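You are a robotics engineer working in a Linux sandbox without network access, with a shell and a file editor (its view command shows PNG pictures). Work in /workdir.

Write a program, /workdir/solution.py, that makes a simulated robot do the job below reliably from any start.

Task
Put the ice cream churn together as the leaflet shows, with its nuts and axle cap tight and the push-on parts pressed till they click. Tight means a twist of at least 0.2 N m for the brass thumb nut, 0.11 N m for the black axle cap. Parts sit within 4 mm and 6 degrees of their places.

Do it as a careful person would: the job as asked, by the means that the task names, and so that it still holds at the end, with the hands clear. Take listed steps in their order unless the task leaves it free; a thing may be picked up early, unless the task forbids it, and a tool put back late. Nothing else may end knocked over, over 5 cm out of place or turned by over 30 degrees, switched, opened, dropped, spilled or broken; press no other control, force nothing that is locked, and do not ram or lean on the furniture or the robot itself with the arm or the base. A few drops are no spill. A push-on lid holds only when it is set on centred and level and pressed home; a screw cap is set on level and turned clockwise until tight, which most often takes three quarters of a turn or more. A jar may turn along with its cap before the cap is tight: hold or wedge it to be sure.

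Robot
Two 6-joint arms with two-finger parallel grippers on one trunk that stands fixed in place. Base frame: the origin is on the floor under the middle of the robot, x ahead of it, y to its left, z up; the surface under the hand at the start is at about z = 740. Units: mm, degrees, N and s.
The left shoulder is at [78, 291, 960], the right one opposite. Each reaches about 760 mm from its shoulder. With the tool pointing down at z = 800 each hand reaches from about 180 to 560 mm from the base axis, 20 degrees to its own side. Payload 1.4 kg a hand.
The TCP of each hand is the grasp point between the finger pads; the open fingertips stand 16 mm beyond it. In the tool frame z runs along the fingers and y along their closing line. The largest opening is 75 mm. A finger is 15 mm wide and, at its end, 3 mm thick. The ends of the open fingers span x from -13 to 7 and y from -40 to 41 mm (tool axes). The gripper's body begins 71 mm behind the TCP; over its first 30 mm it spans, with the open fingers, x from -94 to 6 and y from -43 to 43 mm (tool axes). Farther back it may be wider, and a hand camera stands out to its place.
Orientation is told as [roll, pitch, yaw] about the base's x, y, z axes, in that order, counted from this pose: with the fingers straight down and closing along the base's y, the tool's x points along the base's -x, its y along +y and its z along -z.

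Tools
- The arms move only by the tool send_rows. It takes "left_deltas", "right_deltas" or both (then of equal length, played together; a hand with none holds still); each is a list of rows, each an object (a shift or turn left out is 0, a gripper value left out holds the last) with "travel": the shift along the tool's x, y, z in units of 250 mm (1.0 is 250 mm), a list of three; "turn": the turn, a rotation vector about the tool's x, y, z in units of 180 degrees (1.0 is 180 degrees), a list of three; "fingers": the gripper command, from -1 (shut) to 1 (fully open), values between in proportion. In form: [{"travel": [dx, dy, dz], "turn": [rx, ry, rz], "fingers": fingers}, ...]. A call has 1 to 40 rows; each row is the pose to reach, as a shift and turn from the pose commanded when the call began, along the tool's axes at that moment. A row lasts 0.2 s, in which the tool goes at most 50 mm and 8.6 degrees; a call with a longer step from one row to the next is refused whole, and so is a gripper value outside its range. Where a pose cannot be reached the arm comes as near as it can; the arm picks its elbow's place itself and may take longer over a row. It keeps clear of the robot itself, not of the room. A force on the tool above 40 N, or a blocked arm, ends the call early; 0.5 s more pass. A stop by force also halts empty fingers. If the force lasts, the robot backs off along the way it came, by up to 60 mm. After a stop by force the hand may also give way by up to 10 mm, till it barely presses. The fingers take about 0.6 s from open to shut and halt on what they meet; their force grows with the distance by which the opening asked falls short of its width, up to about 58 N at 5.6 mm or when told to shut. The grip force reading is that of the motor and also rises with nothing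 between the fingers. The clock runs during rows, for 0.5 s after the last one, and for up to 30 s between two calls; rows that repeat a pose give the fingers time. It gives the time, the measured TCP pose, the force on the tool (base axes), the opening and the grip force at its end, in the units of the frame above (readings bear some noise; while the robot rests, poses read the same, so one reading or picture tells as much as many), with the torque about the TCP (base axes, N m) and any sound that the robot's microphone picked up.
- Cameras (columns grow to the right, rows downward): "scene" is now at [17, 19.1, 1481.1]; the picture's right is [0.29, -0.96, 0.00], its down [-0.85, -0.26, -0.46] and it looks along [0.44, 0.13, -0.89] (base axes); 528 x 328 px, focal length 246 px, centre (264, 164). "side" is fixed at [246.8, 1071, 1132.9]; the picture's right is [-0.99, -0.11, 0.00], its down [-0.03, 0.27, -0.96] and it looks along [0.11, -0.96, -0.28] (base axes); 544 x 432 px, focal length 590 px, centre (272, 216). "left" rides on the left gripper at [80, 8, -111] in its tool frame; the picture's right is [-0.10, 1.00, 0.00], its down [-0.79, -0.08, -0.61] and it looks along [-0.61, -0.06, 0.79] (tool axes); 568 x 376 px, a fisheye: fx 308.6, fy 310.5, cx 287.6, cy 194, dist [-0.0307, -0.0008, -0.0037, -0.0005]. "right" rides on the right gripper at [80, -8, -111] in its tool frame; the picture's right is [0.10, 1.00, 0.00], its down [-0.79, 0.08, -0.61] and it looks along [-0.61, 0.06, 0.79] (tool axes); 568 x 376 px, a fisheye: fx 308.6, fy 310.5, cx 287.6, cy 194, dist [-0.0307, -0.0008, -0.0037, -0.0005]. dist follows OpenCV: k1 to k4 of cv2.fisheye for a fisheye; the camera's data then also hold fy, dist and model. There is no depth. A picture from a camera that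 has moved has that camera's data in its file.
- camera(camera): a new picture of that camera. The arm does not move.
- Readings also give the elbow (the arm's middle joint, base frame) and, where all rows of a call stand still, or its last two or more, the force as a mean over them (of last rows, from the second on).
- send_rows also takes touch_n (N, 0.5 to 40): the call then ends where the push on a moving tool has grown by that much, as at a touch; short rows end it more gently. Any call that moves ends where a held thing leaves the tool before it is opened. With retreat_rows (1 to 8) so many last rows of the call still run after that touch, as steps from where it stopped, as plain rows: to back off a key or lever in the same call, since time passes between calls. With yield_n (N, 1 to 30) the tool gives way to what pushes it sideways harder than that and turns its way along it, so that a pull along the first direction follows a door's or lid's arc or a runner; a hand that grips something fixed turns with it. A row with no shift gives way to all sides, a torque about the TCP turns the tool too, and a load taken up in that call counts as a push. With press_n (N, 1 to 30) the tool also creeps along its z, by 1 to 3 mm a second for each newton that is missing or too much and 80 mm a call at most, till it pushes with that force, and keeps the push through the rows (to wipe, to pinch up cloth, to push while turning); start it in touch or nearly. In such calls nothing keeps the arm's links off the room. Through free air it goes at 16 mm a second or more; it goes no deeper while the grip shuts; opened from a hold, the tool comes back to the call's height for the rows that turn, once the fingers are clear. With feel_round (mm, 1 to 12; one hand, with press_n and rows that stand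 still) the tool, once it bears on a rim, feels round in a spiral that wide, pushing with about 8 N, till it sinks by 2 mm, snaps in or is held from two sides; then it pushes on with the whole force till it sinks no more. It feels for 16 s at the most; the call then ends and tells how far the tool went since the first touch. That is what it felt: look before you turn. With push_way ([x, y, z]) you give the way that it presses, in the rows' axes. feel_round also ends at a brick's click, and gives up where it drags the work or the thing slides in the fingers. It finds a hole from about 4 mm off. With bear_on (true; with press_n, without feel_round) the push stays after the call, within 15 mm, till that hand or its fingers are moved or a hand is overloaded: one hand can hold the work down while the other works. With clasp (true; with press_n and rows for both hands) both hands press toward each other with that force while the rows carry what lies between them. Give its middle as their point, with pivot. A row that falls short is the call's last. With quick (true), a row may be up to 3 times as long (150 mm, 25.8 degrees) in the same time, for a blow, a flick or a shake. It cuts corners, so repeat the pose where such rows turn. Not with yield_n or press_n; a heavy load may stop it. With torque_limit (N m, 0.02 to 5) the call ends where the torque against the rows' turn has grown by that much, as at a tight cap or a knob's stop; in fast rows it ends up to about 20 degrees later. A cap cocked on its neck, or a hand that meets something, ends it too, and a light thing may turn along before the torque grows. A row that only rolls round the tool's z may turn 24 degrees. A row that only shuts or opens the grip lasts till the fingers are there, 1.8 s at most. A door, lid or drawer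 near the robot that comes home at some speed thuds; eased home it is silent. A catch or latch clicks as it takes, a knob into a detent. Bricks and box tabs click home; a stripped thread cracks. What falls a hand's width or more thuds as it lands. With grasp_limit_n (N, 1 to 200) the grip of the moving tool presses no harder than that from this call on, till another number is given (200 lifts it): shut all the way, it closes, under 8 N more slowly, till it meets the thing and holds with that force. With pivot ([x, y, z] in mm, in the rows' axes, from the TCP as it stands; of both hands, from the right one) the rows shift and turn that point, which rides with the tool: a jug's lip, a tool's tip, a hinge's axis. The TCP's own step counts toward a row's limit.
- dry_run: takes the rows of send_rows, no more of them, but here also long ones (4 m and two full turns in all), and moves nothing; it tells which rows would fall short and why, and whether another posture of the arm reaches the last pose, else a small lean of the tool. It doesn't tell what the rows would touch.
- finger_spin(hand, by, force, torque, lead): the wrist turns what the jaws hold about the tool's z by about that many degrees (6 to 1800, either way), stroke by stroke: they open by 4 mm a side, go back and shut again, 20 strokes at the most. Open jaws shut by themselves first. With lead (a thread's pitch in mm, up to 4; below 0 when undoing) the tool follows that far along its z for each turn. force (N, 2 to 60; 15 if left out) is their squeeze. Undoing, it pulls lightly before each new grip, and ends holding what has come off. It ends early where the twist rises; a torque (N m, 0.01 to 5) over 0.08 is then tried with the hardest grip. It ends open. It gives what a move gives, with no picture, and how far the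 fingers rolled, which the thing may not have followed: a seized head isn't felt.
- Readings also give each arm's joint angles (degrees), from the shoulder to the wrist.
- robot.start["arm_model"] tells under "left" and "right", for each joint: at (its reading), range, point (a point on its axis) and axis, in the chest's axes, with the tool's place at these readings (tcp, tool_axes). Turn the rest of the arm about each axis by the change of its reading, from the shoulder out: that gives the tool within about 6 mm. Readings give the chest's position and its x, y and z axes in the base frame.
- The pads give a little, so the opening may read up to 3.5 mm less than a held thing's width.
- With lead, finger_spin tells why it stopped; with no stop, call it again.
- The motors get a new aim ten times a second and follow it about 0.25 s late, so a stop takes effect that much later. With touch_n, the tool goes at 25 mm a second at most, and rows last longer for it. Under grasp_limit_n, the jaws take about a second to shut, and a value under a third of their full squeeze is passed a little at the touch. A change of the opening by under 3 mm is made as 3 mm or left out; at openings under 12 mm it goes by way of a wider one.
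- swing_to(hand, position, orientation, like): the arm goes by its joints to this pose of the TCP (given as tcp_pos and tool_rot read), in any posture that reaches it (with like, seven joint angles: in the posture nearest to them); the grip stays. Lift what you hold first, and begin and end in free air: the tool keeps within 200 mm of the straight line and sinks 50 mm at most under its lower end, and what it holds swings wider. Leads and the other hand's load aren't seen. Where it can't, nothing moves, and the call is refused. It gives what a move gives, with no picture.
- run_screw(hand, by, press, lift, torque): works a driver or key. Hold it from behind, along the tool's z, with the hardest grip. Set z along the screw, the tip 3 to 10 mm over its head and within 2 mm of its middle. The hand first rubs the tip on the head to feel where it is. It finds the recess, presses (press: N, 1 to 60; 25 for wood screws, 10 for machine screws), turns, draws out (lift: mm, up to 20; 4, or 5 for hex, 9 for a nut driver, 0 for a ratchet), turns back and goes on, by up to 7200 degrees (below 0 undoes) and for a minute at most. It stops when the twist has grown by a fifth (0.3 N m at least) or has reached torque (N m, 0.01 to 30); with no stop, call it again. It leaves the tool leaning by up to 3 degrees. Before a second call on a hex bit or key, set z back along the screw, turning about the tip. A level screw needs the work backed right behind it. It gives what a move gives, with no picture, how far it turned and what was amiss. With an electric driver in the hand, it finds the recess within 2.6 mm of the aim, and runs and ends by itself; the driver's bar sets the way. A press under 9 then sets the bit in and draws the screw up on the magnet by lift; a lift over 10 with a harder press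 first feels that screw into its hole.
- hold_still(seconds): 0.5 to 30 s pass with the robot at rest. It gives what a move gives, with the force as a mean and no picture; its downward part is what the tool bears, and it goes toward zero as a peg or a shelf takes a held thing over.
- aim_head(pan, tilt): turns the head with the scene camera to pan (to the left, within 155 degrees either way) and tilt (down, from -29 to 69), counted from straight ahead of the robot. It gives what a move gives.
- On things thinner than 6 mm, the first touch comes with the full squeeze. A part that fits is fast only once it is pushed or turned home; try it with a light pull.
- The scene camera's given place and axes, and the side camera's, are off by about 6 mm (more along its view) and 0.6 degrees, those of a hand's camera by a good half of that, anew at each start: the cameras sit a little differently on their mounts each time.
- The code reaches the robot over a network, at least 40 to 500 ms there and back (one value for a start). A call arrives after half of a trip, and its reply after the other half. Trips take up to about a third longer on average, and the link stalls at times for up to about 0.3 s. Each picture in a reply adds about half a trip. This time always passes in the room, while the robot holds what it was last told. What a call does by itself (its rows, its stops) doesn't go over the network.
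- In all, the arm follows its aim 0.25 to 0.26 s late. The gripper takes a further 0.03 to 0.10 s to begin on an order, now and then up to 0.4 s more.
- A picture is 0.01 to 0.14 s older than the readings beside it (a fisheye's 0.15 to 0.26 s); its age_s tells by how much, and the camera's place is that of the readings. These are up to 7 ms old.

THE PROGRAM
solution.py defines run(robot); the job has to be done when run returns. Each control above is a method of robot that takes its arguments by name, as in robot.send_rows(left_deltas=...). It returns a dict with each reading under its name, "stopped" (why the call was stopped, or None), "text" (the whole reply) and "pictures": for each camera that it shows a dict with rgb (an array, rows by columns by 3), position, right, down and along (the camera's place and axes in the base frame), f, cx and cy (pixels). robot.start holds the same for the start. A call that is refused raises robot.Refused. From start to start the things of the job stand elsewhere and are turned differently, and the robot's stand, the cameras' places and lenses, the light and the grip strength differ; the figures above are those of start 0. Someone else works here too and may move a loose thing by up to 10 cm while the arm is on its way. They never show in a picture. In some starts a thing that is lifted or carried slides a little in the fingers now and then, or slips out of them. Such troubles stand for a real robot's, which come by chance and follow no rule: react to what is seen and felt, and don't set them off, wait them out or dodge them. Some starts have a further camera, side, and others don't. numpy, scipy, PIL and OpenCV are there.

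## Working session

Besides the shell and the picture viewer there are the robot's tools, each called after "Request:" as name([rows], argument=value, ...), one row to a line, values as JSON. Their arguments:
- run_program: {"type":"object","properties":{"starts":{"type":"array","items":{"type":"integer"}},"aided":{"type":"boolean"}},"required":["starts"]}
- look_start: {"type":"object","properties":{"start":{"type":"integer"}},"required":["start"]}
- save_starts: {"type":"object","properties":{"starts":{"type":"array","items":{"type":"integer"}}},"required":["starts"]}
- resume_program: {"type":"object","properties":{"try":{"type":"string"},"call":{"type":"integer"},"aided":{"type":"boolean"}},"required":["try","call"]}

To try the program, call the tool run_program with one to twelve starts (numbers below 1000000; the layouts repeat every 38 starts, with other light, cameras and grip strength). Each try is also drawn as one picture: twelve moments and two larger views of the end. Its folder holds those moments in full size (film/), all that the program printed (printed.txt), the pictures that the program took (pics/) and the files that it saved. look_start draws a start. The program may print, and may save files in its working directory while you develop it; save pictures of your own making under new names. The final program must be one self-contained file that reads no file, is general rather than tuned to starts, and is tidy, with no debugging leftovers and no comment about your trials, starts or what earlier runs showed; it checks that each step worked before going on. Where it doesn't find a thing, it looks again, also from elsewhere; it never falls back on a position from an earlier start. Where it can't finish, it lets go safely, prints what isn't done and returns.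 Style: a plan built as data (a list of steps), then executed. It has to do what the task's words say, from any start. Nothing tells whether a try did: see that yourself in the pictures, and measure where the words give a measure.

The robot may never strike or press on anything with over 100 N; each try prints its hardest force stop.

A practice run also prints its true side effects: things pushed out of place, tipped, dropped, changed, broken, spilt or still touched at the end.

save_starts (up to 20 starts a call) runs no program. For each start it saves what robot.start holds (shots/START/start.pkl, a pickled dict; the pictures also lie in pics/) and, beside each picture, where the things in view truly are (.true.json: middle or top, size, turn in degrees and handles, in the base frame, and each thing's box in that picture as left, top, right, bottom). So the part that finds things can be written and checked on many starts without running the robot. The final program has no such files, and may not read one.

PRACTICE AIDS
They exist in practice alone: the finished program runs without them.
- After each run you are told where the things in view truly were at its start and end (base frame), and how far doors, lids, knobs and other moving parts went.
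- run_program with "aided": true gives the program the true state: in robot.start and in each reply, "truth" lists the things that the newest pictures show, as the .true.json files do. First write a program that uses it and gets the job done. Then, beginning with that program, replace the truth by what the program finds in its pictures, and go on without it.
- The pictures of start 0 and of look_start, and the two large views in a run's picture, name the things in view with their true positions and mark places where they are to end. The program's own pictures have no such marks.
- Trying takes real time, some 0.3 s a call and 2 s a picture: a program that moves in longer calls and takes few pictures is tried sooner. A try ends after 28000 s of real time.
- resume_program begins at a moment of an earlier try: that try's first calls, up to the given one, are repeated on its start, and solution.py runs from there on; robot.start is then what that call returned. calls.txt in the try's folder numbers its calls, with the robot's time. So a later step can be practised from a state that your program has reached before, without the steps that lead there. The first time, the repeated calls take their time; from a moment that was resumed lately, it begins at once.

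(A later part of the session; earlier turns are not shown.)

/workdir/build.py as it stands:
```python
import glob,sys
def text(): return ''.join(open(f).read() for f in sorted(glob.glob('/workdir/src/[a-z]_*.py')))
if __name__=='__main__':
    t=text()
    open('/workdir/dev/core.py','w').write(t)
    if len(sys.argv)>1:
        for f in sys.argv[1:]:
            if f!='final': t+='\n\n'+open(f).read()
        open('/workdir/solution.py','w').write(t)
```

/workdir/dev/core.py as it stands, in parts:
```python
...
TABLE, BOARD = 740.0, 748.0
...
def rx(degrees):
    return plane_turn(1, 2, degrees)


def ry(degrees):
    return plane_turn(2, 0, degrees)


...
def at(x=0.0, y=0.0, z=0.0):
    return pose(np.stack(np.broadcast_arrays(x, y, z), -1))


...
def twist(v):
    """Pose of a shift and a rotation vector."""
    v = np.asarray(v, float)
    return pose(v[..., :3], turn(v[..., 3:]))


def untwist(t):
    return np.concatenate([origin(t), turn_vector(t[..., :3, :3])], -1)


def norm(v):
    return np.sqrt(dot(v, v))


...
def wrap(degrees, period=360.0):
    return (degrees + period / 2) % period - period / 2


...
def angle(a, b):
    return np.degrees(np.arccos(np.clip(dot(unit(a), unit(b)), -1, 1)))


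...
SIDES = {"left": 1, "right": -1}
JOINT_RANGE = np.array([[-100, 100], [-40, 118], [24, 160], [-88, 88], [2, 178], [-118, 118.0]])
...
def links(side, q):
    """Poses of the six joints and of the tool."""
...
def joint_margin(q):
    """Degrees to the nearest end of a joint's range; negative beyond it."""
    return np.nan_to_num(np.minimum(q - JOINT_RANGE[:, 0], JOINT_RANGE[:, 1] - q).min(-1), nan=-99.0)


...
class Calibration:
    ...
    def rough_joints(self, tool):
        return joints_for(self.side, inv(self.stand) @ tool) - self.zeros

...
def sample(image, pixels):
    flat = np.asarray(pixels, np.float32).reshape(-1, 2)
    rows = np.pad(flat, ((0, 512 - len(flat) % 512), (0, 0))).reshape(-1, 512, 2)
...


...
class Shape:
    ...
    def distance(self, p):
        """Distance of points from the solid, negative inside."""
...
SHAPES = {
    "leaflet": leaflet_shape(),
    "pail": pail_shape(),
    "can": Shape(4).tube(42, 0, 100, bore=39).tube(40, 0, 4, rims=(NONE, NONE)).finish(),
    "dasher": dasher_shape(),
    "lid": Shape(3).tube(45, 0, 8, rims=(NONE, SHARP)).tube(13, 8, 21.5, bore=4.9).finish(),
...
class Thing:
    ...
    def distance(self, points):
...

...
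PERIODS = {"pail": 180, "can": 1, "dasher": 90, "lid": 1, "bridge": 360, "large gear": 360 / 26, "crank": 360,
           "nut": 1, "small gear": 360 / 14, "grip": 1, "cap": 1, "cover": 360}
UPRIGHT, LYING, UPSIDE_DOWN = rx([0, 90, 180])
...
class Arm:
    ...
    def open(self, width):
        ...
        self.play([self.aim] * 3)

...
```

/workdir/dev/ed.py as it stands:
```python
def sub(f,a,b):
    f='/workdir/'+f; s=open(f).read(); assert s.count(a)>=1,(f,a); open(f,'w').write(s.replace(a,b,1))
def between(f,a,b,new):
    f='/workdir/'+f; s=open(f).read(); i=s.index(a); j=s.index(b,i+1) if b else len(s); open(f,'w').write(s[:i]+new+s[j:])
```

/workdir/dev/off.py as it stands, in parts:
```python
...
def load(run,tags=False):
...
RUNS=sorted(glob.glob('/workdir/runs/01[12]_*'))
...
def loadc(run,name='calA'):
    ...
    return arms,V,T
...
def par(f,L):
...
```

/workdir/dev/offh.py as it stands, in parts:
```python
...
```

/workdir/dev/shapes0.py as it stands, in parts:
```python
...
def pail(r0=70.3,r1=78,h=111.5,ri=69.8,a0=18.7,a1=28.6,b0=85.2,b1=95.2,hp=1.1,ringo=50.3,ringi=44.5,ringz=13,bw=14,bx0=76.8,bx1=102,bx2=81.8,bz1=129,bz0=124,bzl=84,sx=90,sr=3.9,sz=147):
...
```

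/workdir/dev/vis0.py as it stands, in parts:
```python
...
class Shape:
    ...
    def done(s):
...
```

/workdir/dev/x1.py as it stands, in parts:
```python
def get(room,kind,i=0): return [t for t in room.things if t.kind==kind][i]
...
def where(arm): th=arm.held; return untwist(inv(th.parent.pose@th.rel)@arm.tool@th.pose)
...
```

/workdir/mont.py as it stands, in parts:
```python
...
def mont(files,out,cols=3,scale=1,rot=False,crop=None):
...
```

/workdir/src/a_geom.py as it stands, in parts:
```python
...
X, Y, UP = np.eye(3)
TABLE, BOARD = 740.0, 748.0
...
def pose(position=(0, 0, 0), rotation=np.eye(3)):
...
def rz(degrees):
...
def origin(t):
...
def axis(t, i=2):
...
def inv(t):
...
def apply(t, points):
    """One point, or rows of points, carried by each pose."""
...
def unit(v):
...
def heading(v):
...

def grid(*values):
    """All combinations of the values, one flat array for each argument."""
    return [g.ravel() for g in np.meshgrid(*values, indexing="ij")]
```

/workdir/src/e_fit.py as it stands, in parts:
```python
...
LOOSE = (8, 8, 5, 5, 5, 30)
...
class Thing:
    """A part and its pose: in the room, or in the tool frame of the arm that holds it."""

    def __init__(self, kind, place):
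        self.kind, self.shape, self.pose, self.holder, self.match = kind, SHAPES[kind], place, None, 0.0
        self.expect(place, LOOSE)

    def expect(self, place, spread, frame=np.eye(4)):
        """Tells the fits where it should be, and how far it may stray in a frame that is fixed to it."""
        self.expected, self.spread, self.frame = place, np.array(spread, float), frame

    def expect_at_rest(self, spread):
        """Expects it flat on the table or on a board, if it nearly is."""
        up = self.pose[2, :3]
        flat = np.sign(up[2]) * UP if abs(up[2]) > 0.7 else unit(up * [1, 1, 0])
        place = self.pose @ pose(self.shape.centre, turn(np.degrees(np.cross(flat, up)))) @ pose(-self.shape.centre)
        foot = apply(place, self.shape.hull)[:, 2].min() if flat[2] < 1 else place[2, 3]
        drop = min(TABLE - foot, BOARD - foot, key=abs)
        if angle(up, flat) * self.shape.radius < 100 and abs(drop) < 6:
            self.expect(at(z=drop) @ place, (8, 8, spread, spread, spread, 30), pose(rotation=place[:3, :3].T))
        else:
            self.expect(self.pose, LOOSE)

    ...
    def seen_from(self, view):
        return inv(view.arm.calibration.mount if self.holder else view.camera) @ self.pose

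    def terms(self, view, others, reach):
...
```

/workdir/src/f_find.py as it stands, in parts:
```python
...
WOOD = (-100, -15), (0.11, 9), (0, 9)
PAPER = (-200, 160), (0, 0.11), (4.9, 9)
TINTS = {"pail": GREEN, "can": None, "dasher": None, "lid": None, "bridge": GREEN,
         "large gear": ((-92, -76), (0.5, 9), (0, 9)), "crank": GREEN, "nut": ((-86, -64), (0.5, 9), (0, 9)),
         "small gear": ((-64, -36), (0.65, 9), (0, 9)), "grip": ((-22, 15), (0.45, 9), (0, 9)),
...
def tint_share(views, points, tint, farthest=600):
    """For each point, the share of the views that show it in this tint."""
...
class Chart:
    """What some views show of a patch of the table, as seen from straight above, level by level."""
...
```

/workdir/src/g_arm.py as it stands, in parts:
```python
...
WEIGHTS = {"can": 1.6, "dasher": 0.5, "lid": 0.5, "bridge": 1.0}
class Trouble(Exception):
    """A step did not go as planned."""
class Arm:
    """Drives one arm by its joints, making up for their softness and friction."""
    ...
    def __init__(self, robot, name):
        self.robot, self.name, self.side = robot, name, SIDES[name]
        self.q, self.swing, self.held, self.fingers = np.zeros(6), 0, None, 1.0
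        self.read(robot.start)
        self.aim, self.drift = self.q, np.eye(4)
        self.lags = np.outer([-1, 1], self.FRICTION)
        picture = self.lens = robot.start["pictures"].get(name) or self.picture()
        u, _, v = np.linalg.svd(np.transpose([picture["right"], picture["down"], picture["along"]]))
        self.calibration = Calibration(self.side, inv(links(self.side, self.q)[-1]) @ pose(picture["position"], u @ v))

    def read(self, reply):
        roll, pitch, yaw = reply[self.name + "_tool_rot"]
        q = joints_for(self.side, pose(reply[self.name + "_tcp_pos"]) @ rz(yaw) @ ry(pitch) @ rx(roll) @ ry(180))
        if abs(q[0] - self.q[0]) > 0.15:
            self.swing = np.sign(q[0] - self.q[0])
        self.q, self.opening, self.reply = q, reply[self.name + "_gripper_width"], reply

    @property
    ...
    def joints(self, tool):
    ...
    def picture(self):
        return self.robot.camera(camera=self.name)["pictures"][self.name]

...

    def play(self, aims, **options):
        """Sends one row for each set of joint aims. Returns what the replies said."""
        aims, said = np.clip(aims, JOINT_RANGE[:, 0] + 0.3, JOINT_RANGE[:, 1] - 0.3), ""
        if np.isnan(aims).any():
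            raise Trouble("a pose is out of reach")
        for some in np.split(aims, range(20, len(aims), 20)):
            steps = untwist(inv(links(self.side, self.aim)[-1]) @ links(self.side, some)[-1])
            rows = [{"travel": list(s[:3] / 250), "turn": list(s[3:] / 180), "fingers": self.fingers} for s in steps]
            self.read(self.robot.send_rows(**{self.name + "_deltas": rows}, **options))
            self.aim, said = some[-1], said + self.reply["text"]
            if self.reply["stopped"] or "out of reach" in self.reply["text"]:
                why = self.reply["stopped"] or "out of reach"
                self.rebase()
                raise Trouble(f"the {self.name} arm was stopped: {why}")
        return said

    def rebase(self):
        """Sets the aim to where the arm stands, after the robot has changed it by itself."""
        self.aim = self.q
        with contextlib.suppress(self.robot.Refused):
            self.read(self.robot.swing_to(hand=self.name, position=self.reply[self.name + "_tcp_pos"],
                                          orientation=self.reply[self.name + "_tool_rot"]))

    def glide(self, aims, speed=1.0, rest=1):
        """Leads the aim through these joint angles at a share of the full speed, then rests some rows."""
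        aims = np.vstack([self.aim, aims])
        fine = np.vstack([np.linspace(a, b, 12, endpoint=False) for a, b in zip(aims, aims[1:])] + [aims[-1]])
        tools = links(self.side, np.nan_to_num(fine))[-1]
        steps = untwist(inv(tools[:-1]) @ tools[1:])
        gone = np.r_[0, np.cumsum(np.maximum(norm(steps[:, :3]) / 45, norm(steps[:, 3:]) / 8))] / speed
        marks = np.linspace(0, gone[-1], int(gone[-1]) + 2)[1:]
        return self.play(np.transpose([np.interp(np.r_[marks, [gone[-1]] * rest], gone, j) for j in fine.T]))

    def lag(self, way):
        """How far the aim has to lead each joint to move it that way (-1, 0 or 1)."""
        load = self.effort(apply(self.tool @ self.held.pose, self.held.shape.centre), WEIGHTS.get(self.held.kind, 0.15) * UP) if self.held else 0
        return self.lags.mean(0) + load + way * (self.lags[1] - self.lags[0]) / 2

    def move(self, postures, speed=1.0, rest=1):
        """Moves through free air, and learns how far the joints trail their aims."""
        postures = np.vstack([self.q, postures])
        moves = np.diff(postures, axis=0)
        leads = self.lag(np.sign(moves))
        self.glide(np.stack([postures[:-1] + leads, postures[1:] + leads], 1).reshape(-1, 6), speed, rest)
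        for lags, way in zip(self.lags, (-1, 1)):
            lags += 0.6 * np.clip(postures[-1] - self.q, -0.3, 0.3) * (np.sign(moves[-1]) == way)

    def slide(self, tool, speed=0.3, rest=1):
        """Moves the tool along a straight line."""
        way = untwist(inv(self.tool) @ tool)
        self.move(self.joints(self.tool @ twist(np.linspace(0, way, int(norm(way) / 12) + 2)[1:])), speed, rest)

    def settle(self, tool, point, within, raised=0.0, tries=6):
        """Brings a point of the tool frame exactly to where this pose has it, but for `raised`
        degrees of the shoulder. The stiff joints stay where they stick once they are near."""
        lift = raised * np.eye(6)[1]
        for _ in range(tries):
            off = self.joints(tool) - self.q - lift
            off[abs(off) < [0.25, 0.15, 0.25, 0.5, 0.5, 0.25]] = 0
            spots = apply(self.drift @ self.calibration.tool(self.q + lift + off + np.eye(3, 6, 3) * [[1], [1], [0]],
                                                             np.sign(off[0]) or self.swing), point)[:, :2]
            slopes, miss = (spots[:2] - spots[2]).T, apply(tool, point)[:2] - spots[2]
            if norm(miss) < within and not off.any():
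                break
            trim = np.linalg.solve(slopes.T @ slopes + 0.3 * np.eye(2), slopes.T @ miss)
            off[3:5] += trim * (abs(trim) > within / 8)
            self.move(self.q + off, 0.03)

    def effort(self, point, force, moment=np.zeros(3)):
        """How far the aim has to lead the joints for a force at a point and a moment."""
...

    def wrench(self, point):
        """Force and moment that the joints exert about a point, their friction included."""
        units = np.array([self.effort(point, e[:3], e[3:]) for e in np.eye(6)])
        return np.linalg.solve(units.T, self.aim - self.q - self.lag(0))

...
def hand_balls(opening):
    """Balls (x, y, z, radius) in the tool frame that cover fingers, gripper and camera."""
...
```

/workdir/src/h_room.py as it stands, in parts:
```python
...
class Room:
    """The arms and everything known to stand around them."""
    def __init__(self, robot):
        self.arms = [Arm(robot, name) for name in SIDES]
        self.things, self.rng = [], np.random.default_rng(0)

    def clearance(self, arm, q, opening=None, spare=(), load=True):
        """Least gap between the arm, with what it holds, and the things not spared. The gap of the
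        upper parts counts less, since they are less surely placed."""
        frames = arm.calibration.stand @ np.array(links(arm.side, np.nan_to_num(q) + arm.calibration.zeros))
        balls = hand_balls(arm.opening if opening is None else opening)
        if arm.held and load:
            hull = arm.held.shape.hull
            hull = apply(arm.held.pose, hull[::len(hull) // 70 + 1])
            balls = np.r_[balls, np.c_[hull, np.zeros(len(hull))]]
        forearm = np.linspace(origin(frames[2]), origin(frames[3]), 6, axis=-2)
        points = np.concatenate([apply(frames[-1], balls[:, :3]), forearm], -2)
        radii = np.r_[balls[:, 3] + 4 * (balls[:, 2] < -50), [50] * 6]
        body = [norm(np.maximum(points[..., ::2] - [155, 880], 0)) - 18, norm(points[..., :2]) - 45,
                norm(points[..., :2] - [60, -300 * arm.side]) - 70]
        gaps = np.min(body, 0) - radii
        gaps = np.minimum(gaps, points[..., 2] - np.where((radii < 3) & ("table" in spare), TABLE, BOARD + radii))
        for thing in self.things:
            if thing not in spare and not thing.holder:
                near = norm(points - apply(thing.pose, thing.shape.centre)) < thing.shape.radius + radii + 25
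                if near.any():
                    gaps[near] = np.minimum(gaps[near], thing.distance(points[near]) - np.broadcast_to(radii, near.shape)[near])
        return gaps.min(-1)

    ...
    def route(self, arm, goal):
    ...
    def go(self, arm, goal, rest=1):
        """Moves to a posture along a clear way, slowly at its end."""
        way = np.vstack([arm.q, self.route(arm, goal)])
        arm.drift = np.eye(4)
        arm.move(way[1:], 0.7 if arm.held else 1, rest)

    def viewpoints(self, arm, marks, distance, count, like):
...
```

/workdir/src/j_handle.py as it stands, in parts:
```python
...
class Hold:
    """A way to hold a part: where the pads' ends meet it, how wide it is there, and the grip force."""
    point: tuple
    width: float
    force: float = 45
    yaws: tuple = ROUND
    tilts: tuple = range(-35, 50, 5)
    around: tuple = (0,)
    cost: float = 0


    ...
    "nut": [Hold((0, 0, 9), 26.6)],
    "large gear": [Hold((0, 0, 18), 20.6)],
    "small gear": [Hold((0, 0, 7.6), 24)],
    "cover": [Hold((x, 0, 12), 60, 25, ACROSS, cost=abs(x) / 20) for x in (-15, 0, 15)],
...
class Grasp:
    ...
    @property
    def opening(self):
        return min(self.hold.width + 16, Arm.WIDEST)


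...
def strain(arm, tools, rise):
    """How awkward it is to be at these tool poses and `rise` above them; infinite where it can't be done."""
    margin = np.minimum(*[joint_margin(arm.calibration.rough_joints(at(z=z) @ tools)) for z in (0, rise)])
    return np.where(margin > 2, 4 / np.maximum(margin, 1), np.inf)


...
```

```bash
cd /workdir && cat > dev/e1.py <<'E'
from ed import *
sub('src/a_geom.py','''def grid(*values):''','''def level(t):
    """The upright pose with the same origin and heading."""
    return pose(origin(t)) @ rz(heading(axis(t, 0)))


def grid(*values):''')
sub('src/e_fit.py','''    """A part and its pose: in the room, or in the tool frame of the arm that holds it."""

    def __init__(self, kind, place):
        self.kind, self.shape, self.pose, self.holder, self.match = kind, SHAPES[kind], place, None, 0.0
        self.expect(place, LOOSE)
''','''    """A part and its pose: in the room, or in the tool frame of the arm that holds it.

    A held part is seen from one side only; it looks `farther` from the camera than it is.
    """

    def __init__(self, kind, place):
        self.kind, self.shape, self.pose, self.mounted = kind, SHAPES[kind], place, kind == "pail"
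        self.holder, self.hold, self.farther, self.match, self.sightings = None, None, 0.0, 0.0, 0
        self.expect(place, LOOSE)

    @property
    def middle(self):
        return apply(self.pose, self.shape.centre)
''')
sub('src/e_fit.py','''        return inv(view.arm.calibration.mount if self.holder else view.camera) @ self.pose
''','''        if not self.holder:
            return inv(view.camera) @ self.pose
        placed = inv(view.arm.calibration.mount) @ self.pose
        return pose(self.farther * unit(apply(placed, self.shape.centre))) @ placed
''')
sub('src/f_find.py','''PAPER = (-200, 160), (0, 0.11), (4.9, 9)
''','''PAPER = (-200, 160), (0, 0.11), (4.9, 9)
GLARE = (-200, 160), (0, 0.11), (5.35, 9)
''')
open('/workdir/src/f_find.py','a').write('''

def bare_table(chart):
    """For each cell of the chart, how far it is from the boards and from the table's edge."""
    wood, glare = (tint_share(chart.views, chart.spots + TABLE * UP, tint) for tint in (WOOD, GLARE))
    bare = np.uint8(cv2.blur(wood + glare, (3, 3)) > 0.35)
    bare = cv2.morphologyEx(bare, cv2.MORPH_OPEN, np.ones((23, 23)))
    bare = cv2.morphologyEx(bare, cv2.MORPH_CLOSE, np.ones((29, 29)))
    return chart.CELL * cv2.distanceTransform(np.pad(bare * (wood.mean(0) > 0.25), 1), cv2.DIST_L2, 5)[1:-1, 1:-1]
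''')
E
cd dev && python3 e1.py && cd .. && python3 build.py && cat > dev/t23.py <<'E'
from off import *
def f(run):
    arms,V,T=loadc(run,'calB'); th=[Thing(*x) for x in pickle.load(open(run+'/thingsB.pkl','rb'))[0]]
    chart=Chart(V,(150,-650),(880,750)); w=bare_table(chart); w0=tint_share(V,chart.spots+TABLE*UP,WOOD)
    pickle.dump(w,open(run+'/wood.pkl','wb'))
    im=np.dstack([w0*255,(w>0)*130+(w>80)*125,(w>0)*255]).astype(np.uint8)
    return np.ascontiguousarray(im.transpose(1,0,2)[::-1,::-1][50:,30:-30])
mont(par(f,RUNS),'/workdir/v/a.png',5,.7)
E
cd dev && python3 t23.py
```

```text
(no output)
```

View /workdir/v/a.png

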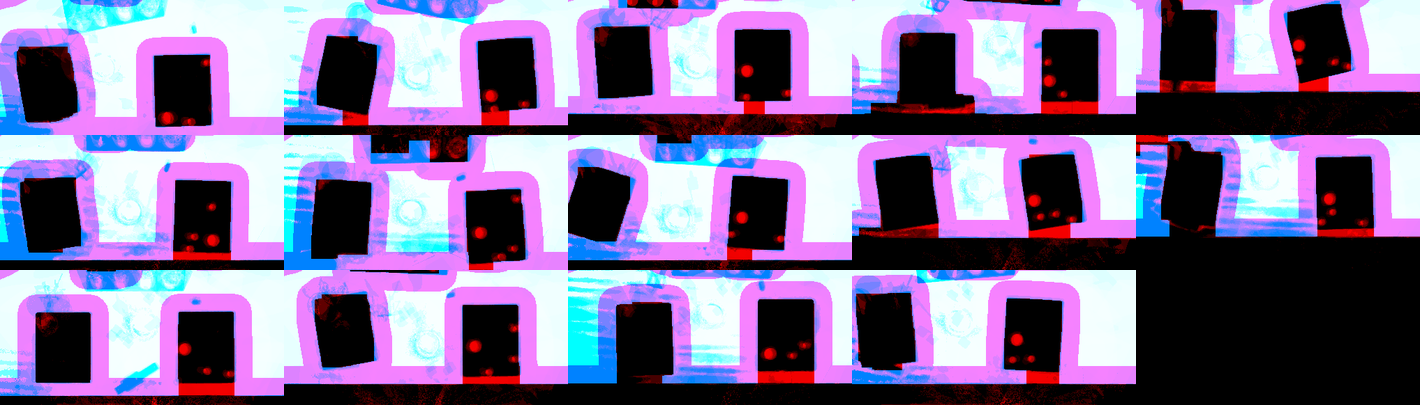

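```bash
cd /workdir && cat > dev/e2.py <<'E'
from ed import *
f='src/g_arm.py'
sub(f,'''        self.q, self.swing, self.held, self.fingers = np.zeros(6), 0, None, 1.0
''','''        self.q, self.swing, self.held, self.fingers, self.clicks = np.zeros(6), 0, None, 1.0, 0
        self.base = np.array([60, 300 * self.side])
''')
sub(f,'''        self.q, self.opening, self.reply = q, reply[self.name + "_gripper_width"], reply
''','''        self.q, self.opening, self.reply = q, reply[self.name + "_gripper_width"], self.listen(reply)

    def listen(self, reply):
        self.clicks += any(word in reply["text"].partition("heard:")[2] for word in ("snap", "click"))
        return reply
''')
sub(f,'return self.robot.camera(camera=self.name)["pictures"]','return self.listen(self.robot.camera(camera=self.name))["pictures"]')
between(f,'    def play(','    def rebase','''    def play(self, aims, **options):
        """Sends one row for each set of joint aims."""
        aims = np.clip(aims, JOINT_RANGE[:, 0] + 0.3, JOINT_RANGE[:, 1] - 0.3)
        if np.isnan(aims).any():
            raise Trouble("a pose is out of reach")
        for some in np.split(aims, range(20, len(aims), 20)):
            steps = untwist(inv(links(self.side, self.aim)[-1]) @ links(self.side, some)[-1])
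            rows = [{"travel": list(s[:3] / 250), "turn": list(s[3:] / 180), "fingers": self.fingers} for s in steps]
            try:
                self.read(self.robot.send_rows(**{self.name + "_deltas": rows}, **options))
            except self.robot.Refused as refusal:
                raise Trouble(f"a move was refused: {refusal}") from refusal
            self.aim = some[-1]
            if self.reply["stopped"] or "out of reach" in self.reply["text"]:
                why = self.reply["stopped"] or "out of reach"
                self.rebase()
                raise Trouble(f"the {self.name} arm was stopped: {why}")

''')
between(f,'    def glide(','    def settle','''    def glide(self, aims, speed=1.0, rest=1):
        """Leads the aim through these joint angles at a share of the full speed, then rests some rows."""
        aims = np.vstack([self.aim, aims])
        fine = np.vstack([np.linspace(a, b, 12, endpoint=False) for a, b in zip(aims, aims[1:])] + [aims[-1]])
        tools = links(self.side, np.nan_to_num(fine))[-1]
        steps = untwist(inv(tools[:-1]) @ tools[1:])
        gone = np.r_[0, np.cumsum(np.maximum(norm(steps[:, :3]) / 45, norm(steps[:, 3:]) / 8))] / speed
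        marks = np.linspace(0, gone[-1], int(gone[-1]) + 2)[1:]
        self.play(np.transpose([np.interp(np.r_[marks, [gone[-1]] * rest], gone, j) for j in fine.T]))

    def lag(self, way):
        """How far the aim has to lead each joint to move it that way (-1, 0 or 1)."""
        lag = self.lags.mean(0) + way * (self.lags[1] - self.lags[0]) / 2
        if self.held:
            lag = lag + self.effort(apply(self.tool, self.held.middle), WEIGHTS.get(self.held.kind, 0.15) * UP)
        return lag

    def lead(self, postures, speed=1.0, rest=1, effort=0):
        """Takes the joints through these postures."""
        postures = np.vstack([self.q, postures])
        leads = self.lag(np.sign(np.diff(postures, axis=0))) + effort
        self.glide(np.stack([postures[:-1] + leads, postures[1:] + leads], 1).reshape(-1, 6), speed, rest)

    def move(self, postures, speed=1.0, rest=1):
        """Moves through free air, and learns how far the joints trail their aims."""
        before, goal = np.vstack([self.q, postures])[-2:]
        self.lead(postures, speed, rest)
        for lags, way in zip(self.lags, (-1, 1)):
            lags += 0.6 * np.clip(goal - self.q, -0.3, 0.3) * (np.sign(goal - before) == way)

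    def line(self, tool):
        """Postures along the straight line to a pose."""
        way = untwist(inv(self.tool) @ tool)
        return self.joints(self.tool @ twist(np.linspace(0, way, int(norm(way) / 12) + 2)[1:]))

    def slide(self, tool, speed=0.3, rest=1):
        self.lead(self.line(tool), speed, rest)

''')
between(f,'    def wrench(','    def open','''    def bear(self, force):
        """Presses what it holds straight down, and eases off in all other directions."""
        self.glide(self.q + self.lag(0) + self.effort(apply(self.tool, self.held.middle), -force * UP), 0.1, 2)

    def relax(self):
        self.glide(self.q + self.lag(0), 0.2)

''')
f='src/h_room.py'
sub(f,'''        self.things, self.rng = [], np.random.default_rng(0)
''','''        self.things, self.rng = [], np.random.default_rng(0)
        self.spots = self.bare = None

    @property
    def churn(self):
        return [thing for thing in self.things if thing.mounted]

    def mounted(self, kind):
        return next(thing for thing in self.churn if thing.kind == kind)

    def others(self, *things):
        return [other for other in self.things if other not in things and not other.holder]

    def bare_around(self, points):
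        """How far the bare table reaches around each point."""
        return sample(self.bare, (points[..., :2] - self.spots[0, 0, :2]) / Chart.CELL)
''')
sub(f,'apply(thing.pose, thing.shape.centre)) <','thing.middle) <')
sub(f,'''        """Moves to a posture along a clear way, slowly at its end."""
        way = np.vstack([arm.q, self.route(arm, goal)])
        arm.drift = np.eye(4)
        arm.move(way[1:], 0.7 if arm.held else 1, rest)
''','''        """Moves to a posture along a clear way."""
        way, arm.drift = self.route(arm, goal), np.eye(4)
        arm.move(way, 0.7 if arm.held else 1, rest)

    def make_way(self, arm=None):
        """Parks all arms but this one."""
        for other in self.arms:
            if other is not arm and norm(other.q - Arm.PARKED) > 5:
                self.go(other, Arm.PARKED)

    def rise(self, arm):
        """Lifts the hand straight up, till it is clear or can go no higher."""
        way = arm.joints(at(z=np.arange(10, 150, 10)) @ arm.tool)
        way = way[np.minimum.accumulate(joint_margin(way)) > 0]
        if len(way):
            arm.lead(way[:1 + np.minimum(self.clearance(arm, way), 25).argmax()], 0.2)
''')
E
cd dev && python3 e2.py && cd .. && git mv 2>/dev/null; rm src/j_handle.py && cat > src/j_grasp.py <<'E'


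# ---------------------------------------------------------------- choosing grasps

PAD = np.array([-0.5, 0, 9])
ROUND, ACROSS = tuple(range(0, 360, 15)), (0, 180)


@dataclass(frozen=True)
class Hold:
    """A way to hold a part: where the pads' ends meet it, how wide it is there, and the grip force."""
    point: tuple
    width: float
    force: float = 50
    yaws: tuple = ROUND
    tilts: range = range(-50, 55, 5)
    around: tuple = (0,)
    cost: float = 0


HOLDS = {
    "pail": [Hold((0, 73.3, 99), 9, 58, ACROSS, range(0, 60, 5), ROUND)],
    "can": [Hold((0, 40.5, 94), 4, 50, ACROSS, range(0, 75, 5), ROUND)],
    "dasher": [Hold((0, 0, 79), 14), Hold((0, 0, 112), 8, tilts=range(0, 85, 5), cost=0.5)],
    "lid": [Hold((0, 0, 16.5), 26)],
    "bridge": [Hold((x, 0, 8.5), 54, yaws=ACROSS, cost=abs(x - 10) / 40) for x in (-10, 10, 25, 50)]
    + [Hold((36, 0, 22), 8, 58, cost=1)],
    "nut": [Hold((0, 0, 9), 26)],
    "large gear": [Hold((0, 0, 18), 20.6)],
    "small gear": [Hold((0, 0, 7.6), 24)],
    "cover": [Hold((x, 0, 12), 60, 35, ACROSS, cost=abs(x) / 20) for x in (-15, 0, 15)],
    "crank": [Hold((0, 0, 7.6), 28, yaws=tuple(yaw for yaw in ROUND if abs(wrap(yaw, 180)) < 50))],
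    "cap": [Hold((0, 0, 8), 23.6)],
    "grip": [Hold((0, 0, 23), 23, tilts=range(-50, 135, 5))],
}


@dataclass
class Grasp:
    """`tool` is the tool's pose in the part's frame; `ends` are the poses that the part may be taken to."""
    cost: float = np.inf
    arm: Arm = None
    hold: Hold = None
    tool: np.ndarray = None
    ends: np.ndarray = None

    def __lt__(self, other):
        return self.cost < other.cost


@cache
def hold_poses(kind, hold):
    """The tool's poses in the part's frame in which the open hand clears the part."""
    around, yaw, tilt = grid(hold.around, hold.yaws, hold.tilts)
    tools = rz(around) @ pose(hold.point) @ rz(yaw) @ ry(180 - tilt) @ pose(-PAD)
    balls = hand_balls(hold.width + 10)
    return tools[(SHAPES[kind].distance(apply(tools, balls[:, :3])) - balls[:, 3]).min(1) > 1.5]


def strain(arm, tools, rise):
    """How awkward it is to be at these tool poses and `rise` above them; infinite where it can't be done."""
    margin = np.minimum(*[joint_margin(arm.calibration.rough_joints(at(z=z) @ tools)) for z in (0, rise)])
    return np.where(margin > 2, 6 / np.maximum(margin, 1), np.inf) + (angle(axis(tools), -UP) / 40) ** 2


def crowding(room, arm, tools, opening, spare):
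    gap = room.clearance(arm, arm.calibration.rough_joints(tools), opening, (*spare, "table"), load=False)
    return np.where(gap > 0.5, 3 / np.clip(gap, 0.5, 8), np.inf)


def cheapest(costs, surcharge, batch=40, rounds=12):
    """Cost and index of the best choice, working out the slow surcharge only where it can matter."""
    order, best = np.argsort(costs)[:batch * rounds], (np.inf, 0)
    for some in np.split(order, range(batch, len(order), batch)):
        some = some[costs[some] < best[0] - 0.5]
        if len(some):
            best = min(best, *zip(costs[some] + surcharge(some), some))
    return best


def plan_grasp(room, thing, start, ends, rise, arms):
    """The best grasp to take a part from its start to one of the ends, coming from `rise` above it."""
    best, moving = Grasp(), room.churn if thing.mounted else [thing]
    for arm, hold in itertools.product(arms, HOLDS[thing.kind]):
        tools = hold_poses(thing.kind, hold)
        first = np.maximum(strain(arm, start @ tools, 12), strain(arm, start @ tools @ at(z=-32), 0))
        for back in (0, 32):
            tools, first = tools[first < np.inf], first[first < np.inf]
            if len(tools):
                first += crowding(room, arm, start @ tools @ at(z=-back), hold.width + 16, [thing]) / 2
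        tools, first = tools[first < np.inf], first[first < np.inf]
        if len(tools):
            lasts = (ends @ tools[:, None]).reshape(-1, 4, 4)
            cost, choice = cheapest(np.repeat(first, len(ends)) + 2 * strain(arm, lasts, rise),
                                    lambda some: crowding(room, arm, lasts[some], hold.width + 8, moving))
            best = min(best, Grasp(cost, arm, hold, tools[choice // len(ends)], ends))
    return best


def resting(kind, rests):
    """Poses of a part that rests these ways up on the table, with its middle over the origin."""
    rests = rests @ pose(-SHAPES[kind].centre)
    return at(z=TABLE - apply(rests, SHAPES[kind].hull)[..., 2].min(-1)) @ rests


def free_spots(room, thing):
    """A few places on the bare table where a part can wait, within easy reach of either arm or both."""
    spots = room.spots[::5, ::5].reshape(-1, 3)
    reach = norm(thing.shape.hull[:, :2] - thing.shape.centre[:2]).max()
    spots = spots[room.bare_around(spots) > reach + 25]
    gap = np.min([other.distance(spots + z * UP) for other in room.others(thing) for z in (BOARD + 5, BOARD + 115)], 0)
    spots, gap = spots[gap > reach + 25], gap[gap > reach + 25] - reach
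    far = np.array([abs(norm(spots[:, :2] - arm.base) - 400) + np.maximum(130 - gap, 0) for arm in room.arms])
    return spots[np.unique([cost.argmin() for cost in (*far, far.max(0))])] if len(spots) else spots


def plan_move(room, thing, seats, rise, arms):
    """The grasp that takes a part to its seat or, where that is awkward, to a place from where it is easy."""
    best = direct = plan_grasp(room, thing, thing.pose, seats, rise, arms)
    least = direct.cost - 5
    if least < 5:
        return best
    rests = rz(np.arange(0, PERIODS[thing.kind], 45))
    if thing.pose[2, 2] < 0.7:
        rests = np.r_[rests, rz(np.arange(0, 360, 45)) @ LYING]
    for spot, rest in itertools.product(free_spots(room, thing), resting(thing.kind, rests)):
        place = pose(spot) @ rest
        ends = place @ rz(np.arange(0, 360, 15 if PERIODS[thing.kind] < 90 else PERIODS[thing.kind]))
        onward = plan_grasp(room, thing, place, seats, rise, room.arms).cost
        if onward < least:
            first = plan_grasp(room, thing, thing.pose, ends, 15, arms)
            if first.cost / 2 + onward < least:
                best, least = first, first.cost / 2 + onward
    return best


def pail_trouble(room, places):
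    """How hard it would be to work on the pail at these poses."""
    loose, cost = [thing for thing in room.things if not thing.mounted], 0
    for arm in room.arms:
        out = origin(places)[..., :2] - arm.base
        crosswise = np.sin(np.radians(heading(out) - heading(axis(places, 0)))) ** 2
        share = sum(np.sign(thing.middle[1]) == arm.side for thing in loose if thing.kind in HOLDS) / 8
        cost = cost + share * (np.maximum(norm(out) - 420, 0) / 50) ** 2 * (1 + crosswise)
    for thing in loose:
        gap = norm(origin(places)[..., None, :2] - apply(thing.pose, thing.shape.hull[::9])[:, :2]).min(-1)
        cost = cost + (np.maximum(165 - gap, 0) / 35) ** 2
    return cost + (np.maximum(300 - origin(places)[..., 0], 0) / 30) ** 2


def better_pail_place(room):
    """A pose to which the pail is worth dragging across the bare table, or None."""
    start = level(room.mounted("pail").pose)
    shifts = np.c_[*grid(range(-200, 50, 10), range(-200, 200, 10), 0)]
    ways = origin(start) + np.linspace(0 * shifts, shifts, 8)
    room_left = [room.bare_around(ways) - 85]
    room_left += [thing.distance(ways + 15 * UP) - (115 if thing.shape.radius > 60 else 85) for thing in room.others(*room.churn)]
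    shifts = shifts[np.all([left >= np.minimum(left[0] - 1, 0) for left in room_left], (0, 1))]
    which, spin = grid(range(len(shifts)), range(-60, 61, 15))
    places = pose(shifts[which]) @ start @ rz(spin)
    costs = pail_trouble(room, places) + norm(shifts[which]) / 80 + abs(spin) / 90
    return places[costs.argmin()] if costs.min() < pail_trouble(room, start) - 1.5 else None


def plan_stroke(room, thing, place):
    """The arm, and the tool's poses every 3 degrees in the part's frame, for the best clockwise stroke."""
    hold, best = HOLDS[thing.kind][0], (0, None, None)
    for arm, tilt in itertools.product(room.arms, range(-10, 55, 5)):
        tools = rz(np.arange(540, 0, -3)) @ pose(hold.point) @ ry(180 - tilt) @ pose(-PAD)
        good = np.min([joint_margin(arm.calibration.rough_joints(at(z=z) @ place @ tools)) for z in (0, 30)], 0) > 6
        if good.any():
            good[good] = crowding(room, arm, place @ tools[good], hold.width + 12, [thing]) < np.inf
        for ok, run in itertools.groupby(range(len(tools)), good.__getitem__):
            run = list(run)
            run = run[max(len(run) - 61, 0) // 2:][:61]
            if ok and len(run) > 6 and len(run) / (1 + abs(tilt) / 30) > best[0]:
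                best = len(run) / (1 + abs(tilt) / 30), arm, tools[run]
    if not best[0]:
        raise Trouble(f"no hand can turn the {thing.kind}")
    return best[1:]
E
cat > src/m_plan.py <<'E'


# ---------------------------------------------------------------- the plan

@dataclass(frozen=True)
class Gate:
    """The top of a peg or a hole, at `x` and `z` on a mounted part. A part that comes within `play`
    of its middle slides on by `travel`."""
    on: str
    x: float
    z: float
    play: float
    travel: float

    def place(self, room):
        return level(room.mounted(self.on).pose @ at(self.x, 0, self.z))


@dataclass(frozen=True)
class Step:
    """A part comes from `rise` above its seat, passes the gates and sits `depth` below the last one.
    Then it may have to `click`, or to be screwed down a thread of this `pitch` to a `torque` (N m)."""
    part: str
    gates: list
    depth: float
    rise: float
    yaws: tuple = ROUND
    click: bool = False
    pitch: float = 0
    torque: float = 0

    def seats(self, room):
        return self.gates[-1].place(room) @ at(z=-self.depth) @ rz(self.yaws)


PLAN = [
    Step("can", [Gate("pail", 0, 13.8, 2, 3.8)], depth=3.8, rise=112),
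    Step("dasher", [Gate("can", 0, 100, 1.5, 96)], depth=96, rise=108),
    Step("lid", [Gate("dasher", 0, 138.6, 1, 42), Gate("can", 0, 100, 1.5, 6)], depth=6, rise=60),
    Step("bridge", [Gate("pail", 0, 150, 1, 20)], depth=20, rise=34, yaws=ACROSS),
    Step("nut", [Gate("pail", 90, 150, 0.9, 4.5)], depth=12, rise=25, pitch=1.25, torque=0.2),
    Step("nut", [Gate("pail", -90, 150, 0.9, 4.5)], depth=12, rise=25, pitch=1.25, torque=0.2),
    Step("small gear", [Gate("dasher", 0, 138.6, 0.9, 7)], depth=10.6, rise=23, click=True),
    Step("large gear", [Gate("bridge", 36, 49.6, 0.9, 37)], depth=37.6, rise=50),
    Step("cover", [Gate("bridge", 22, 12, 1.2, 3)], depth=4, rise=52, yaws=(0,), click=True),
    Step("crank", [Gate("bridge", 36, 40, 0.9, 9)], depth=12, rise=33, yaws=(-90,), click=True),
    Step("cap", [Gate("bridge", 36, 49.6, 0.9, 4.6)], depth=8.6, rise=21, pitch=1, torque=0.11),
    Step("grip", [Gate("crank", 60, 24, 0.9, 11)], depth=14, rise=26, click=True),
]
E
cat > dev/p1.py <<'E'
exec(open('/workdir/dev/offh.py').read())
os.chdir('/workdir'); from tools_truth import truth as truth_of
NAMES={'wooden churn pail':'pail','cream can':'can','white dasher':'dasher','can lid':'lid','green gear bridge':'bridge','brass thumb nut':'nut','large yellow gear':'large gear','small orange gear':'small gear','clear gear cover':'cover','green crank':'crank','red crank grip':'grip','black axle cap':'cap'}
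SIZES={'pail':75,'can':50,'dasher':69.5,'lid':11,'bridge':25,'nut':7.5,'large gear':14,'small gear':5,'cover':9.5,'crank':12.5,'grip':19,'cap':8}
class Fake: pass
def world(s,gy=0):
    r=Fake(); r.start=pickle.load(open(f'shots/{s}/start.pkl','rb')); room=Room(r); T=truth_of(s)
    for a in room.arms: a.q=Arm.PARKED
    room.spots=Chart([],(150,-650),(880,750)).spots; P=room.spots
    blue=[t for t in T if 'blue' in t['name']][0]; bare=P[...,0]>blue['centre'][0]-175
    for t in T:
        k=NAMES.get(t['name'])
        if 'board' in t['name']:
            p=apply(inv(pose(t['centre'])@rz(t['yaw'])),P); bare&=~((abs(p[...,0])<120)&(abs(p[...,1])<150))
        if k:
            R=rz(t['yaw']-90*(k=='crank'))
            if k=='grip': R=rz(t['yaw']+gy)@LYING
            th=Thing(k,pose(t['centre'])@R@at(-28.5*(k=='crank'),0,-SIZES[k])); th.pose[2,3]=max(th.pose[2,3],740); room.things.append(th)
    room.bare=3*cv2.distanceTransform(np.pad(np.uint8(bare),1),cv2.DIST_L2,5)[1:-1,1:-1]
    p=room.mounted('pail'); room.things.append(Thing('leaflet',at(blue['centre'][0]+250,origin(p.pose)[1]+20,TABLE)))
    return room
def f(s):
    room=world(s,90*(s%4)); o=f'{s}:'; t0=time.time()
    for st in PLAN:
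        b=better_pail_place(room); pail=room.mounted('pail')
        if b is not None:
            g=plan_grasp(room,pail,pail.pose,b[None],5,room.arms); d=untwist(inv(pail.pose)@b)
            o+=f" [drag {norm(d[:2]):.0f}/{d[5]:.0f} c{g.cost:.0f} L{norm(origin(b)[:2]-[60,300]):.0f} R{norm(origin(b)[:2]-[60,-300]):.0f}]"
            if g.arm:
                D=b@inv(pail.pose)
                for t in room.churn: t.pose=D@t.pose
        th=[t for t in room.things if t.kind==st.part and not t.mounted][0]; seats=st.seats(room); o+=' '+st.part[:2]
        for i in range(3):
            g=plan_move(room,th,seats,st.rise,room.arms)
            if not g.arm: o+='=FAIL'; break
            o+=f"{g.arm.name[0].upper()}{g.cost:.0f}"
            if g.ends is seats: o+=f"/{angle(axis(g.tool),-UP):.0f}"; break
            th.pose=g.ends[0]; o+='>'
        th.pose=seats[np.argmin(strain(g.arm,seats@g.tool,st.rise))] if g.arm else seats[0]; th.mounted=True
        if st.torque:
            try: a,tools=plan_stroke(room,th,th.pose); o+=f"({a.name[0]}{3*len(tools)-3}/{angle(axis(tools[0]),-UP):.0f})"
            except Trouble: o+='(NOSTROKE)'
    print(o,f'{time.time()-t0:.0f}s',flush=True)
if __name__=='__main__':
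    import multiprocessing as mp
    with mp.Pool(2) as p: p.map(f,[int(a) for a in sys.argv[1:]] or range(38),1)
E
python3 dev/p1.py
```

```text
0: [drag 178/30 c1 L307 R466] caL2/10 daL2/10 liL1/5 brL2/0 nuL4/25(l180/0) nuL4/25(l180/0) smR3/5 laR3/15 coL2/10 crL2/0 caR2/15(l180/0) grR9/70 2s
1: [drag 85/0 c1 L396 R431] caL2/15 daL2/10 liL2/10 brL2/5 nuR3/10(l180/0) nuR2/5(r180/0) smR3/0 laR2/10 coR3/15 crR3/10 caR2/15(l180/0) grR6/50 2s
2: [drag 92/60 c1 L368 R488] caL2/15 daL2/20 liL1/10 brL1/0 nuL2/0(l180/0) nuL2/0(l180/0) smR4/10 laL2/10 coR3/20 crR6/25 caR3/25(l180/0) grR10/80 2s
3: [drag 143/0 c1 L447 R431] caL2/15 daL4/40 liL2/10 brL2/5 nuR3/20(l135/20) nuR2/5(r180/0) smR3/0 laR2/10 coR2/10 crR2/0 caR2/10(r180/5) grR6/45 2s
4: [drag 92/45 c1 L441 R565] caL3/30 daL10/65 liL2/15 brL2/10 nuL5/35(l141/20) nuL2/5(l180/0) sm=FAIL la=FAIL coR3/25 crR4>R7/25 caL2/20(l159/10) grL6/45 2s
6: [drag 100/0 c1 L386 R432] caL2/10 daL2/10 liL2/5 brL2/15 nuR3/20(l180/5) nuR4/25(l180/0) smR3/0 laL2/10 coR2/15 crR3/5 caR2/15(l180/5) grL6/50 2s
5: [drag 92/0 c1 L388 R436] caL2/10 daL2/15 liL2/10 brL2/5 nuR2/5(r180/0) nuL2/0(l180/0) smR3/0 laR3/15 coR2/15 crR4/15 caR2/15(l180/0) grR3>R7/60 3s
7: [drag 78/-30 c1 L301 R500] caL2/15 daL2/10 liL1/5 brL1/5 nuL2/0(l180/0) nuL2/0(l180/0) smR4/10 laL2/10 coR2/15 crR3/10 caR2/15(l180/0) grR11/85 3s
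8: [drag 122/30 c1 L424 R475] caL6/50 daL2/15 liL2/10 brL2/5 nuR2/5(l180/0) nuR4/30(l141/10) smR4/5 laR2/10 coR2/15 crR3/5 caR2/15(l180/5) gr=FAIL 3s
9: [drag 170/0 c1 L434 R458] caL2/20 daL2/15 liL2/10 brL2/5 nuR2/0(r180/5) nuR3/15(l180/0) smR3/0 laR2/15 coR2/15 crR4/15 caR2/15(l180/5) grR5/45 2s
11: caL2/15 daL2/15 liL2/10 brL2/5 nuR5/30(l141/15) nuR2/0(l180/0) smR4/5 laR2/10 coR2/15 crR3/10 caR2/15(l162/10) grR6/50 2s
10: [drag 41/60 c2 L467 R510] caL2/15 daL2/20 liL2/15 brL2/15 [drag 80/-0 c1 L403 R452] nuL2/0(l180/10) nuR2/0(l180/0) smR3/0 laR2/10 coR2/10 crR3/5 caR2/10(l180/5) grR3>R6/50 4s
13: [drag 161/-60 c1 L349 R511] caL2/20 daL2/15 liL1/10 brL1/5 nuL2/0(l180/0) nuL2/0(l180/0) smL3/0 laL2/10 coR2/20 crL3/0 caR2/20(l180/0) grR5/45 2s
12: [drag 165/0 c1 L428 R429] caL2/15 daL3/30 liL2/10 brL2/5 nuR2/5(r180/5) nuR2/5(l180/0) smR3/0 laR2/10 coR3/5 crR3/10 caR2/15(l180/5) grR3>R7/60 4s
14: [drag 130/30 c1 L327 R516] caL2/25 daL2/10 liL1/10 brL1/0 nuL2/0(l180/0) nuL2/0(l180/0) smR6/15 laL2/10 coR2/20 crL2/0 caR2/15(l180/0) gr=FAIL 4s
15: [drag 208/-60 c1 L402 R510] caL7/55 daL2/25 liL2/10 brL2/0 nuL2/5(l180/0) nuR2/0(l180/5) smR5/10 laL2/10 coR2>R3/25 crR2>R6/25 caR3/30(l180/5) gr=FAIL 4s
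16: [drag 130/0 c1 L469 R448] caL2/20 daL2/20 liL2/15 brL2/10 nuR2/0(l180/0) nuR3/20(r135/30) smR3/0 laR2/10 coR2/10 crR3/5 caR2/10(r168/10) grR9/75 2s
17: [drag 117/0 c1 L432 R460] caL3/25 daL3/25 liL2/10 brL2/10 nuR2/5(r180/0) nuR4/25(l171/10) smR3/0 laR2/10 coR2/10 crR3/0 caR2/10(r162/10) grR2>R6/50 2s
18: [drag 202/0 c2 L438 R444] caL2/20 daL4/35 liL2/10 brL2/10 nuR2/0(l180/0) nuR3/20(r132/25) smR3/0 laR2/10 coR2/10 crR4/10 caR2/10(l180/5) grR8/70 2s
19: [drag 98/0 c1 L424 R439] caL2/15 daL2/20 liL2/10 brL2/5 nuR4/25(l180/5) nuR2/0(r180/0) smR3/0 laR2/10 coR2/10 crR2/0 caR2/10(r180/5) grR8/70 2s
20: [drag 135/0 c1 L412 R440] caL2/20 daL2/20 liL2/10 brL2/10 nuR2/5(r180/0) nuR4/25(l180/5) smR3/0 laR2/10 coR2/10 crR3/0 caR2/10(l180/5) grR9/75 2s
21: [drag 162/0 c1 L365 R471] caL3/30 daL2/10 liL1/10 brL1/0 nuL2/0(l180/0) nuR4/30(l180/0) smR3/5 laL2/5 coR3/15 crR5/20 caR3/20(l180/0) gr=FAIL 3s
22: [drag 122/0 c1 L430 R430] caL4/40 daL2/15 liL2/10 brL2/10 nuR3/20(l144/15) nuR2/0(l180/0) smR3/0 laR2/10 coR2/10 crR3/0 caR2/10(l180/5) gr=FAIL 2s
23: [drag 160/0 c2 L431 R502] caL2/15 daL2/15 liL2/10 brL2/5 nuL3/10(l147/10) nuR2/5(l180/0) smR4/10 laR3/15 coR2/15 crR6/15 caR2/15(l168/10) grR12/85 2s
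24: [drag 108/0 c1 L359 R447] caL3/30 daL2/10 liL1/10 brL1/5 nuL2/5(l180/0) nuR2/0(l180/5) smR3/0 laL2/10 coR2/10 crR3/15 caR2/15(l180/0) grL6/45 2s
25: [drag 136/-60 c1 L367 R503] caL2/20 daL2/10 liL1/10 brL1/0 nuR2/10(l180/0) nuL2/0(l180/0) smR5/10 laL2/10 coR2/15 crR4/15 caR2/15(l180/0) grL5/45 2s
26: [drag 112/0 c1 L331 R447] caL2/10 daL2/10 liL1/5 brL1/0 nuL2/0(l180/0) nuL2/5(l180/0) smR3/0 laL2/10 coR2/15 crL3/15 caR2/15(l180/0) grL6/50 2s
27: [drag 165/0 c2 L464 R444] caL2/15 daL7/55 liL2/15 brL2/15 nuR2/0(r180/0) nuR4/25(l129/30) smR3/0 laR2/10 coR2/10 crR3/0 caR2/10(r180/5) grR3>R6/50 2s
28: [drag 158/0 c1 L302 R535] caL4/35 daL2/10 liL1/5 brL2/10 nuL2/5(l180/0) nuL2/0(l180/0) smL3/0 laL2/10 coL2/5 crL2/0 caL2/5(l180/0) grR5>L6/50 3s
29: caL2/15 daL2/15 liL2/15 brL2/10 nuR3/10(l180/0) nuR2/5(r165/10) smR3/5 laR2/15 coR4/20 crR3/15 caR2/15(l180/5) grR10/70 1s
30: [drag 192/-15 c1 L273 R538] caL2/10 daL2/10 liL1/5 brL1/0 nuL2/5(l180/0) nuL2/0(l180/0) smL2/0 laL2/5 coL2/10 crL2/0 caL2/5(l180/0) gr=FAIL 3s
31: [drag 133/0 c2 L458 R464] caL2/15 daL2/20 liL2/15 brL2/15 nuR4/30(l147/20) nuR2/5(r180/0) smR3/5 laR2/10 coR2/15 crR3/5 caR2/15(r156/10) gr=FAIL 2s
33: [drag 104/30 c1 L375 R483] caL2/15 daL2/10 liL1/10 brL2/5 nuL2/0(l180/0) nuR2/0(l180/0) smR3/5 laL2/10 coR2>R2/20 crR6/25 caR3/25(l180/5) grR9/75 2s
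32: [drag 127/-45 c1 L353 R487] caL2/20 daL2/20 liL1/10 brL1/0 nuR2/5(l180/0) nuL2/0(l180/0) smR4/5 laR7/15 coR3/20 crL3/15 caL2/10(l180/0) gr=FAIL 3s
35: [drag 153/0 c1 L431 R424] caL3/30 daL2/15 liL2/10 brL2/5 nuR2/5(l180/0) nuR2/0(r180/5) smR3/0 laR2/10 coR2/10 crR3/10 caR2/15(l180/5) grR5/45 2s
34: [drag 180/0 c2 L445 R446] caL3/25 daL2/25 liL2/15 brL2/5 nuR2/5(r180/0) nuR3/25(l180/5) smR3/0 laR3/15 coR2/15 crR4/15 caR2/20(l138/10) gr=FAIL 2s
36: [drag 204/-60 c2 L400 R492] caL2/25 daL2/15 liL2/10 brL2/0 nuL2/0(l180/0) nuR2/0(l180/0) smL3/0 la=FAIL coR3/20 crR2>R6/25 caR3/25(l180/5) gr=FAIL 3s
37: [drag 100/60 c1 L392 R537] caL3/30 daL4/35 liL2/10 brL2/5 nuL2/0(l180/5) nuL2/0(l180/0) smL3/0 laL2/10 coR4/20 crR3>R4/10 caR3/20(l180/0) gr=FAIL 3s
```

```bash
cd /workdir && cat > dev/t25.py <<'E'
exec(open('/workdir/dev/offh.py').read())
ims=[]; L=[]
for s in range(38):
    st=pickle.load(open(f'/workdir/shots/{s}/start.pkl','rb')); p=st['pictures'].get('side')
    if p is None: continue
    for h in SIDES:
        r=st[h+'_tool_rot']; T=pose(st[h+'_tcp_pos'])@rz(r[2])@ry(r[1])@rx(r[0])@ry(180); C=pose(p['position'],np.array([p['right'],p['down'],p['along']]).T)
        L.append((norm(origin(T)-origin(C))/p['f'],s,h,T,C,p))
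L.sort(key=lambda l:l[0])
for d,s,h,T,C,p in L[:4]:
    pr=lambda P:(lambda c:c[...,:2]/c[...,2:]*p['f']+[p['cx'],p['cy']])(apply(inv(C)@T,P))
    c=pr(np.array([20.,0,-80])).round().astype(int); R=int(130/d); k=400/(2*R); im=cv2.resize((255*(np.pad(p['rgb'],((200,200),(200,200),(0,0)))[c[1]-R+200:c[1]+R+200,c[0]-R+200:c[0]+R+200]/255)**.6).astype(np.uint8),(400,400),interpolation=cv2.INTER_CUBIC)
    for b in np.r_[hand_balls(75)[-4:],[[80,0,-111,1],[0,38,15,1],[0,-38,15,1]]]:
        u=(pr(b[:3])-c+R+.5)*k; cv2.circle(im,tuple(u.round().astype(int)),int(b[3]/d*k)+1,(255,0,255),1)
    ims.append(im); print(s,h,d)
mont(ims,'/workdir/v/a.png',4)
E
python3 dev/t25.py
```

```text
32 left 1.0428596984375031
1 left 1.125678389694971
24 left 1.1261151465710237
19 right 1.3540536159891923
```

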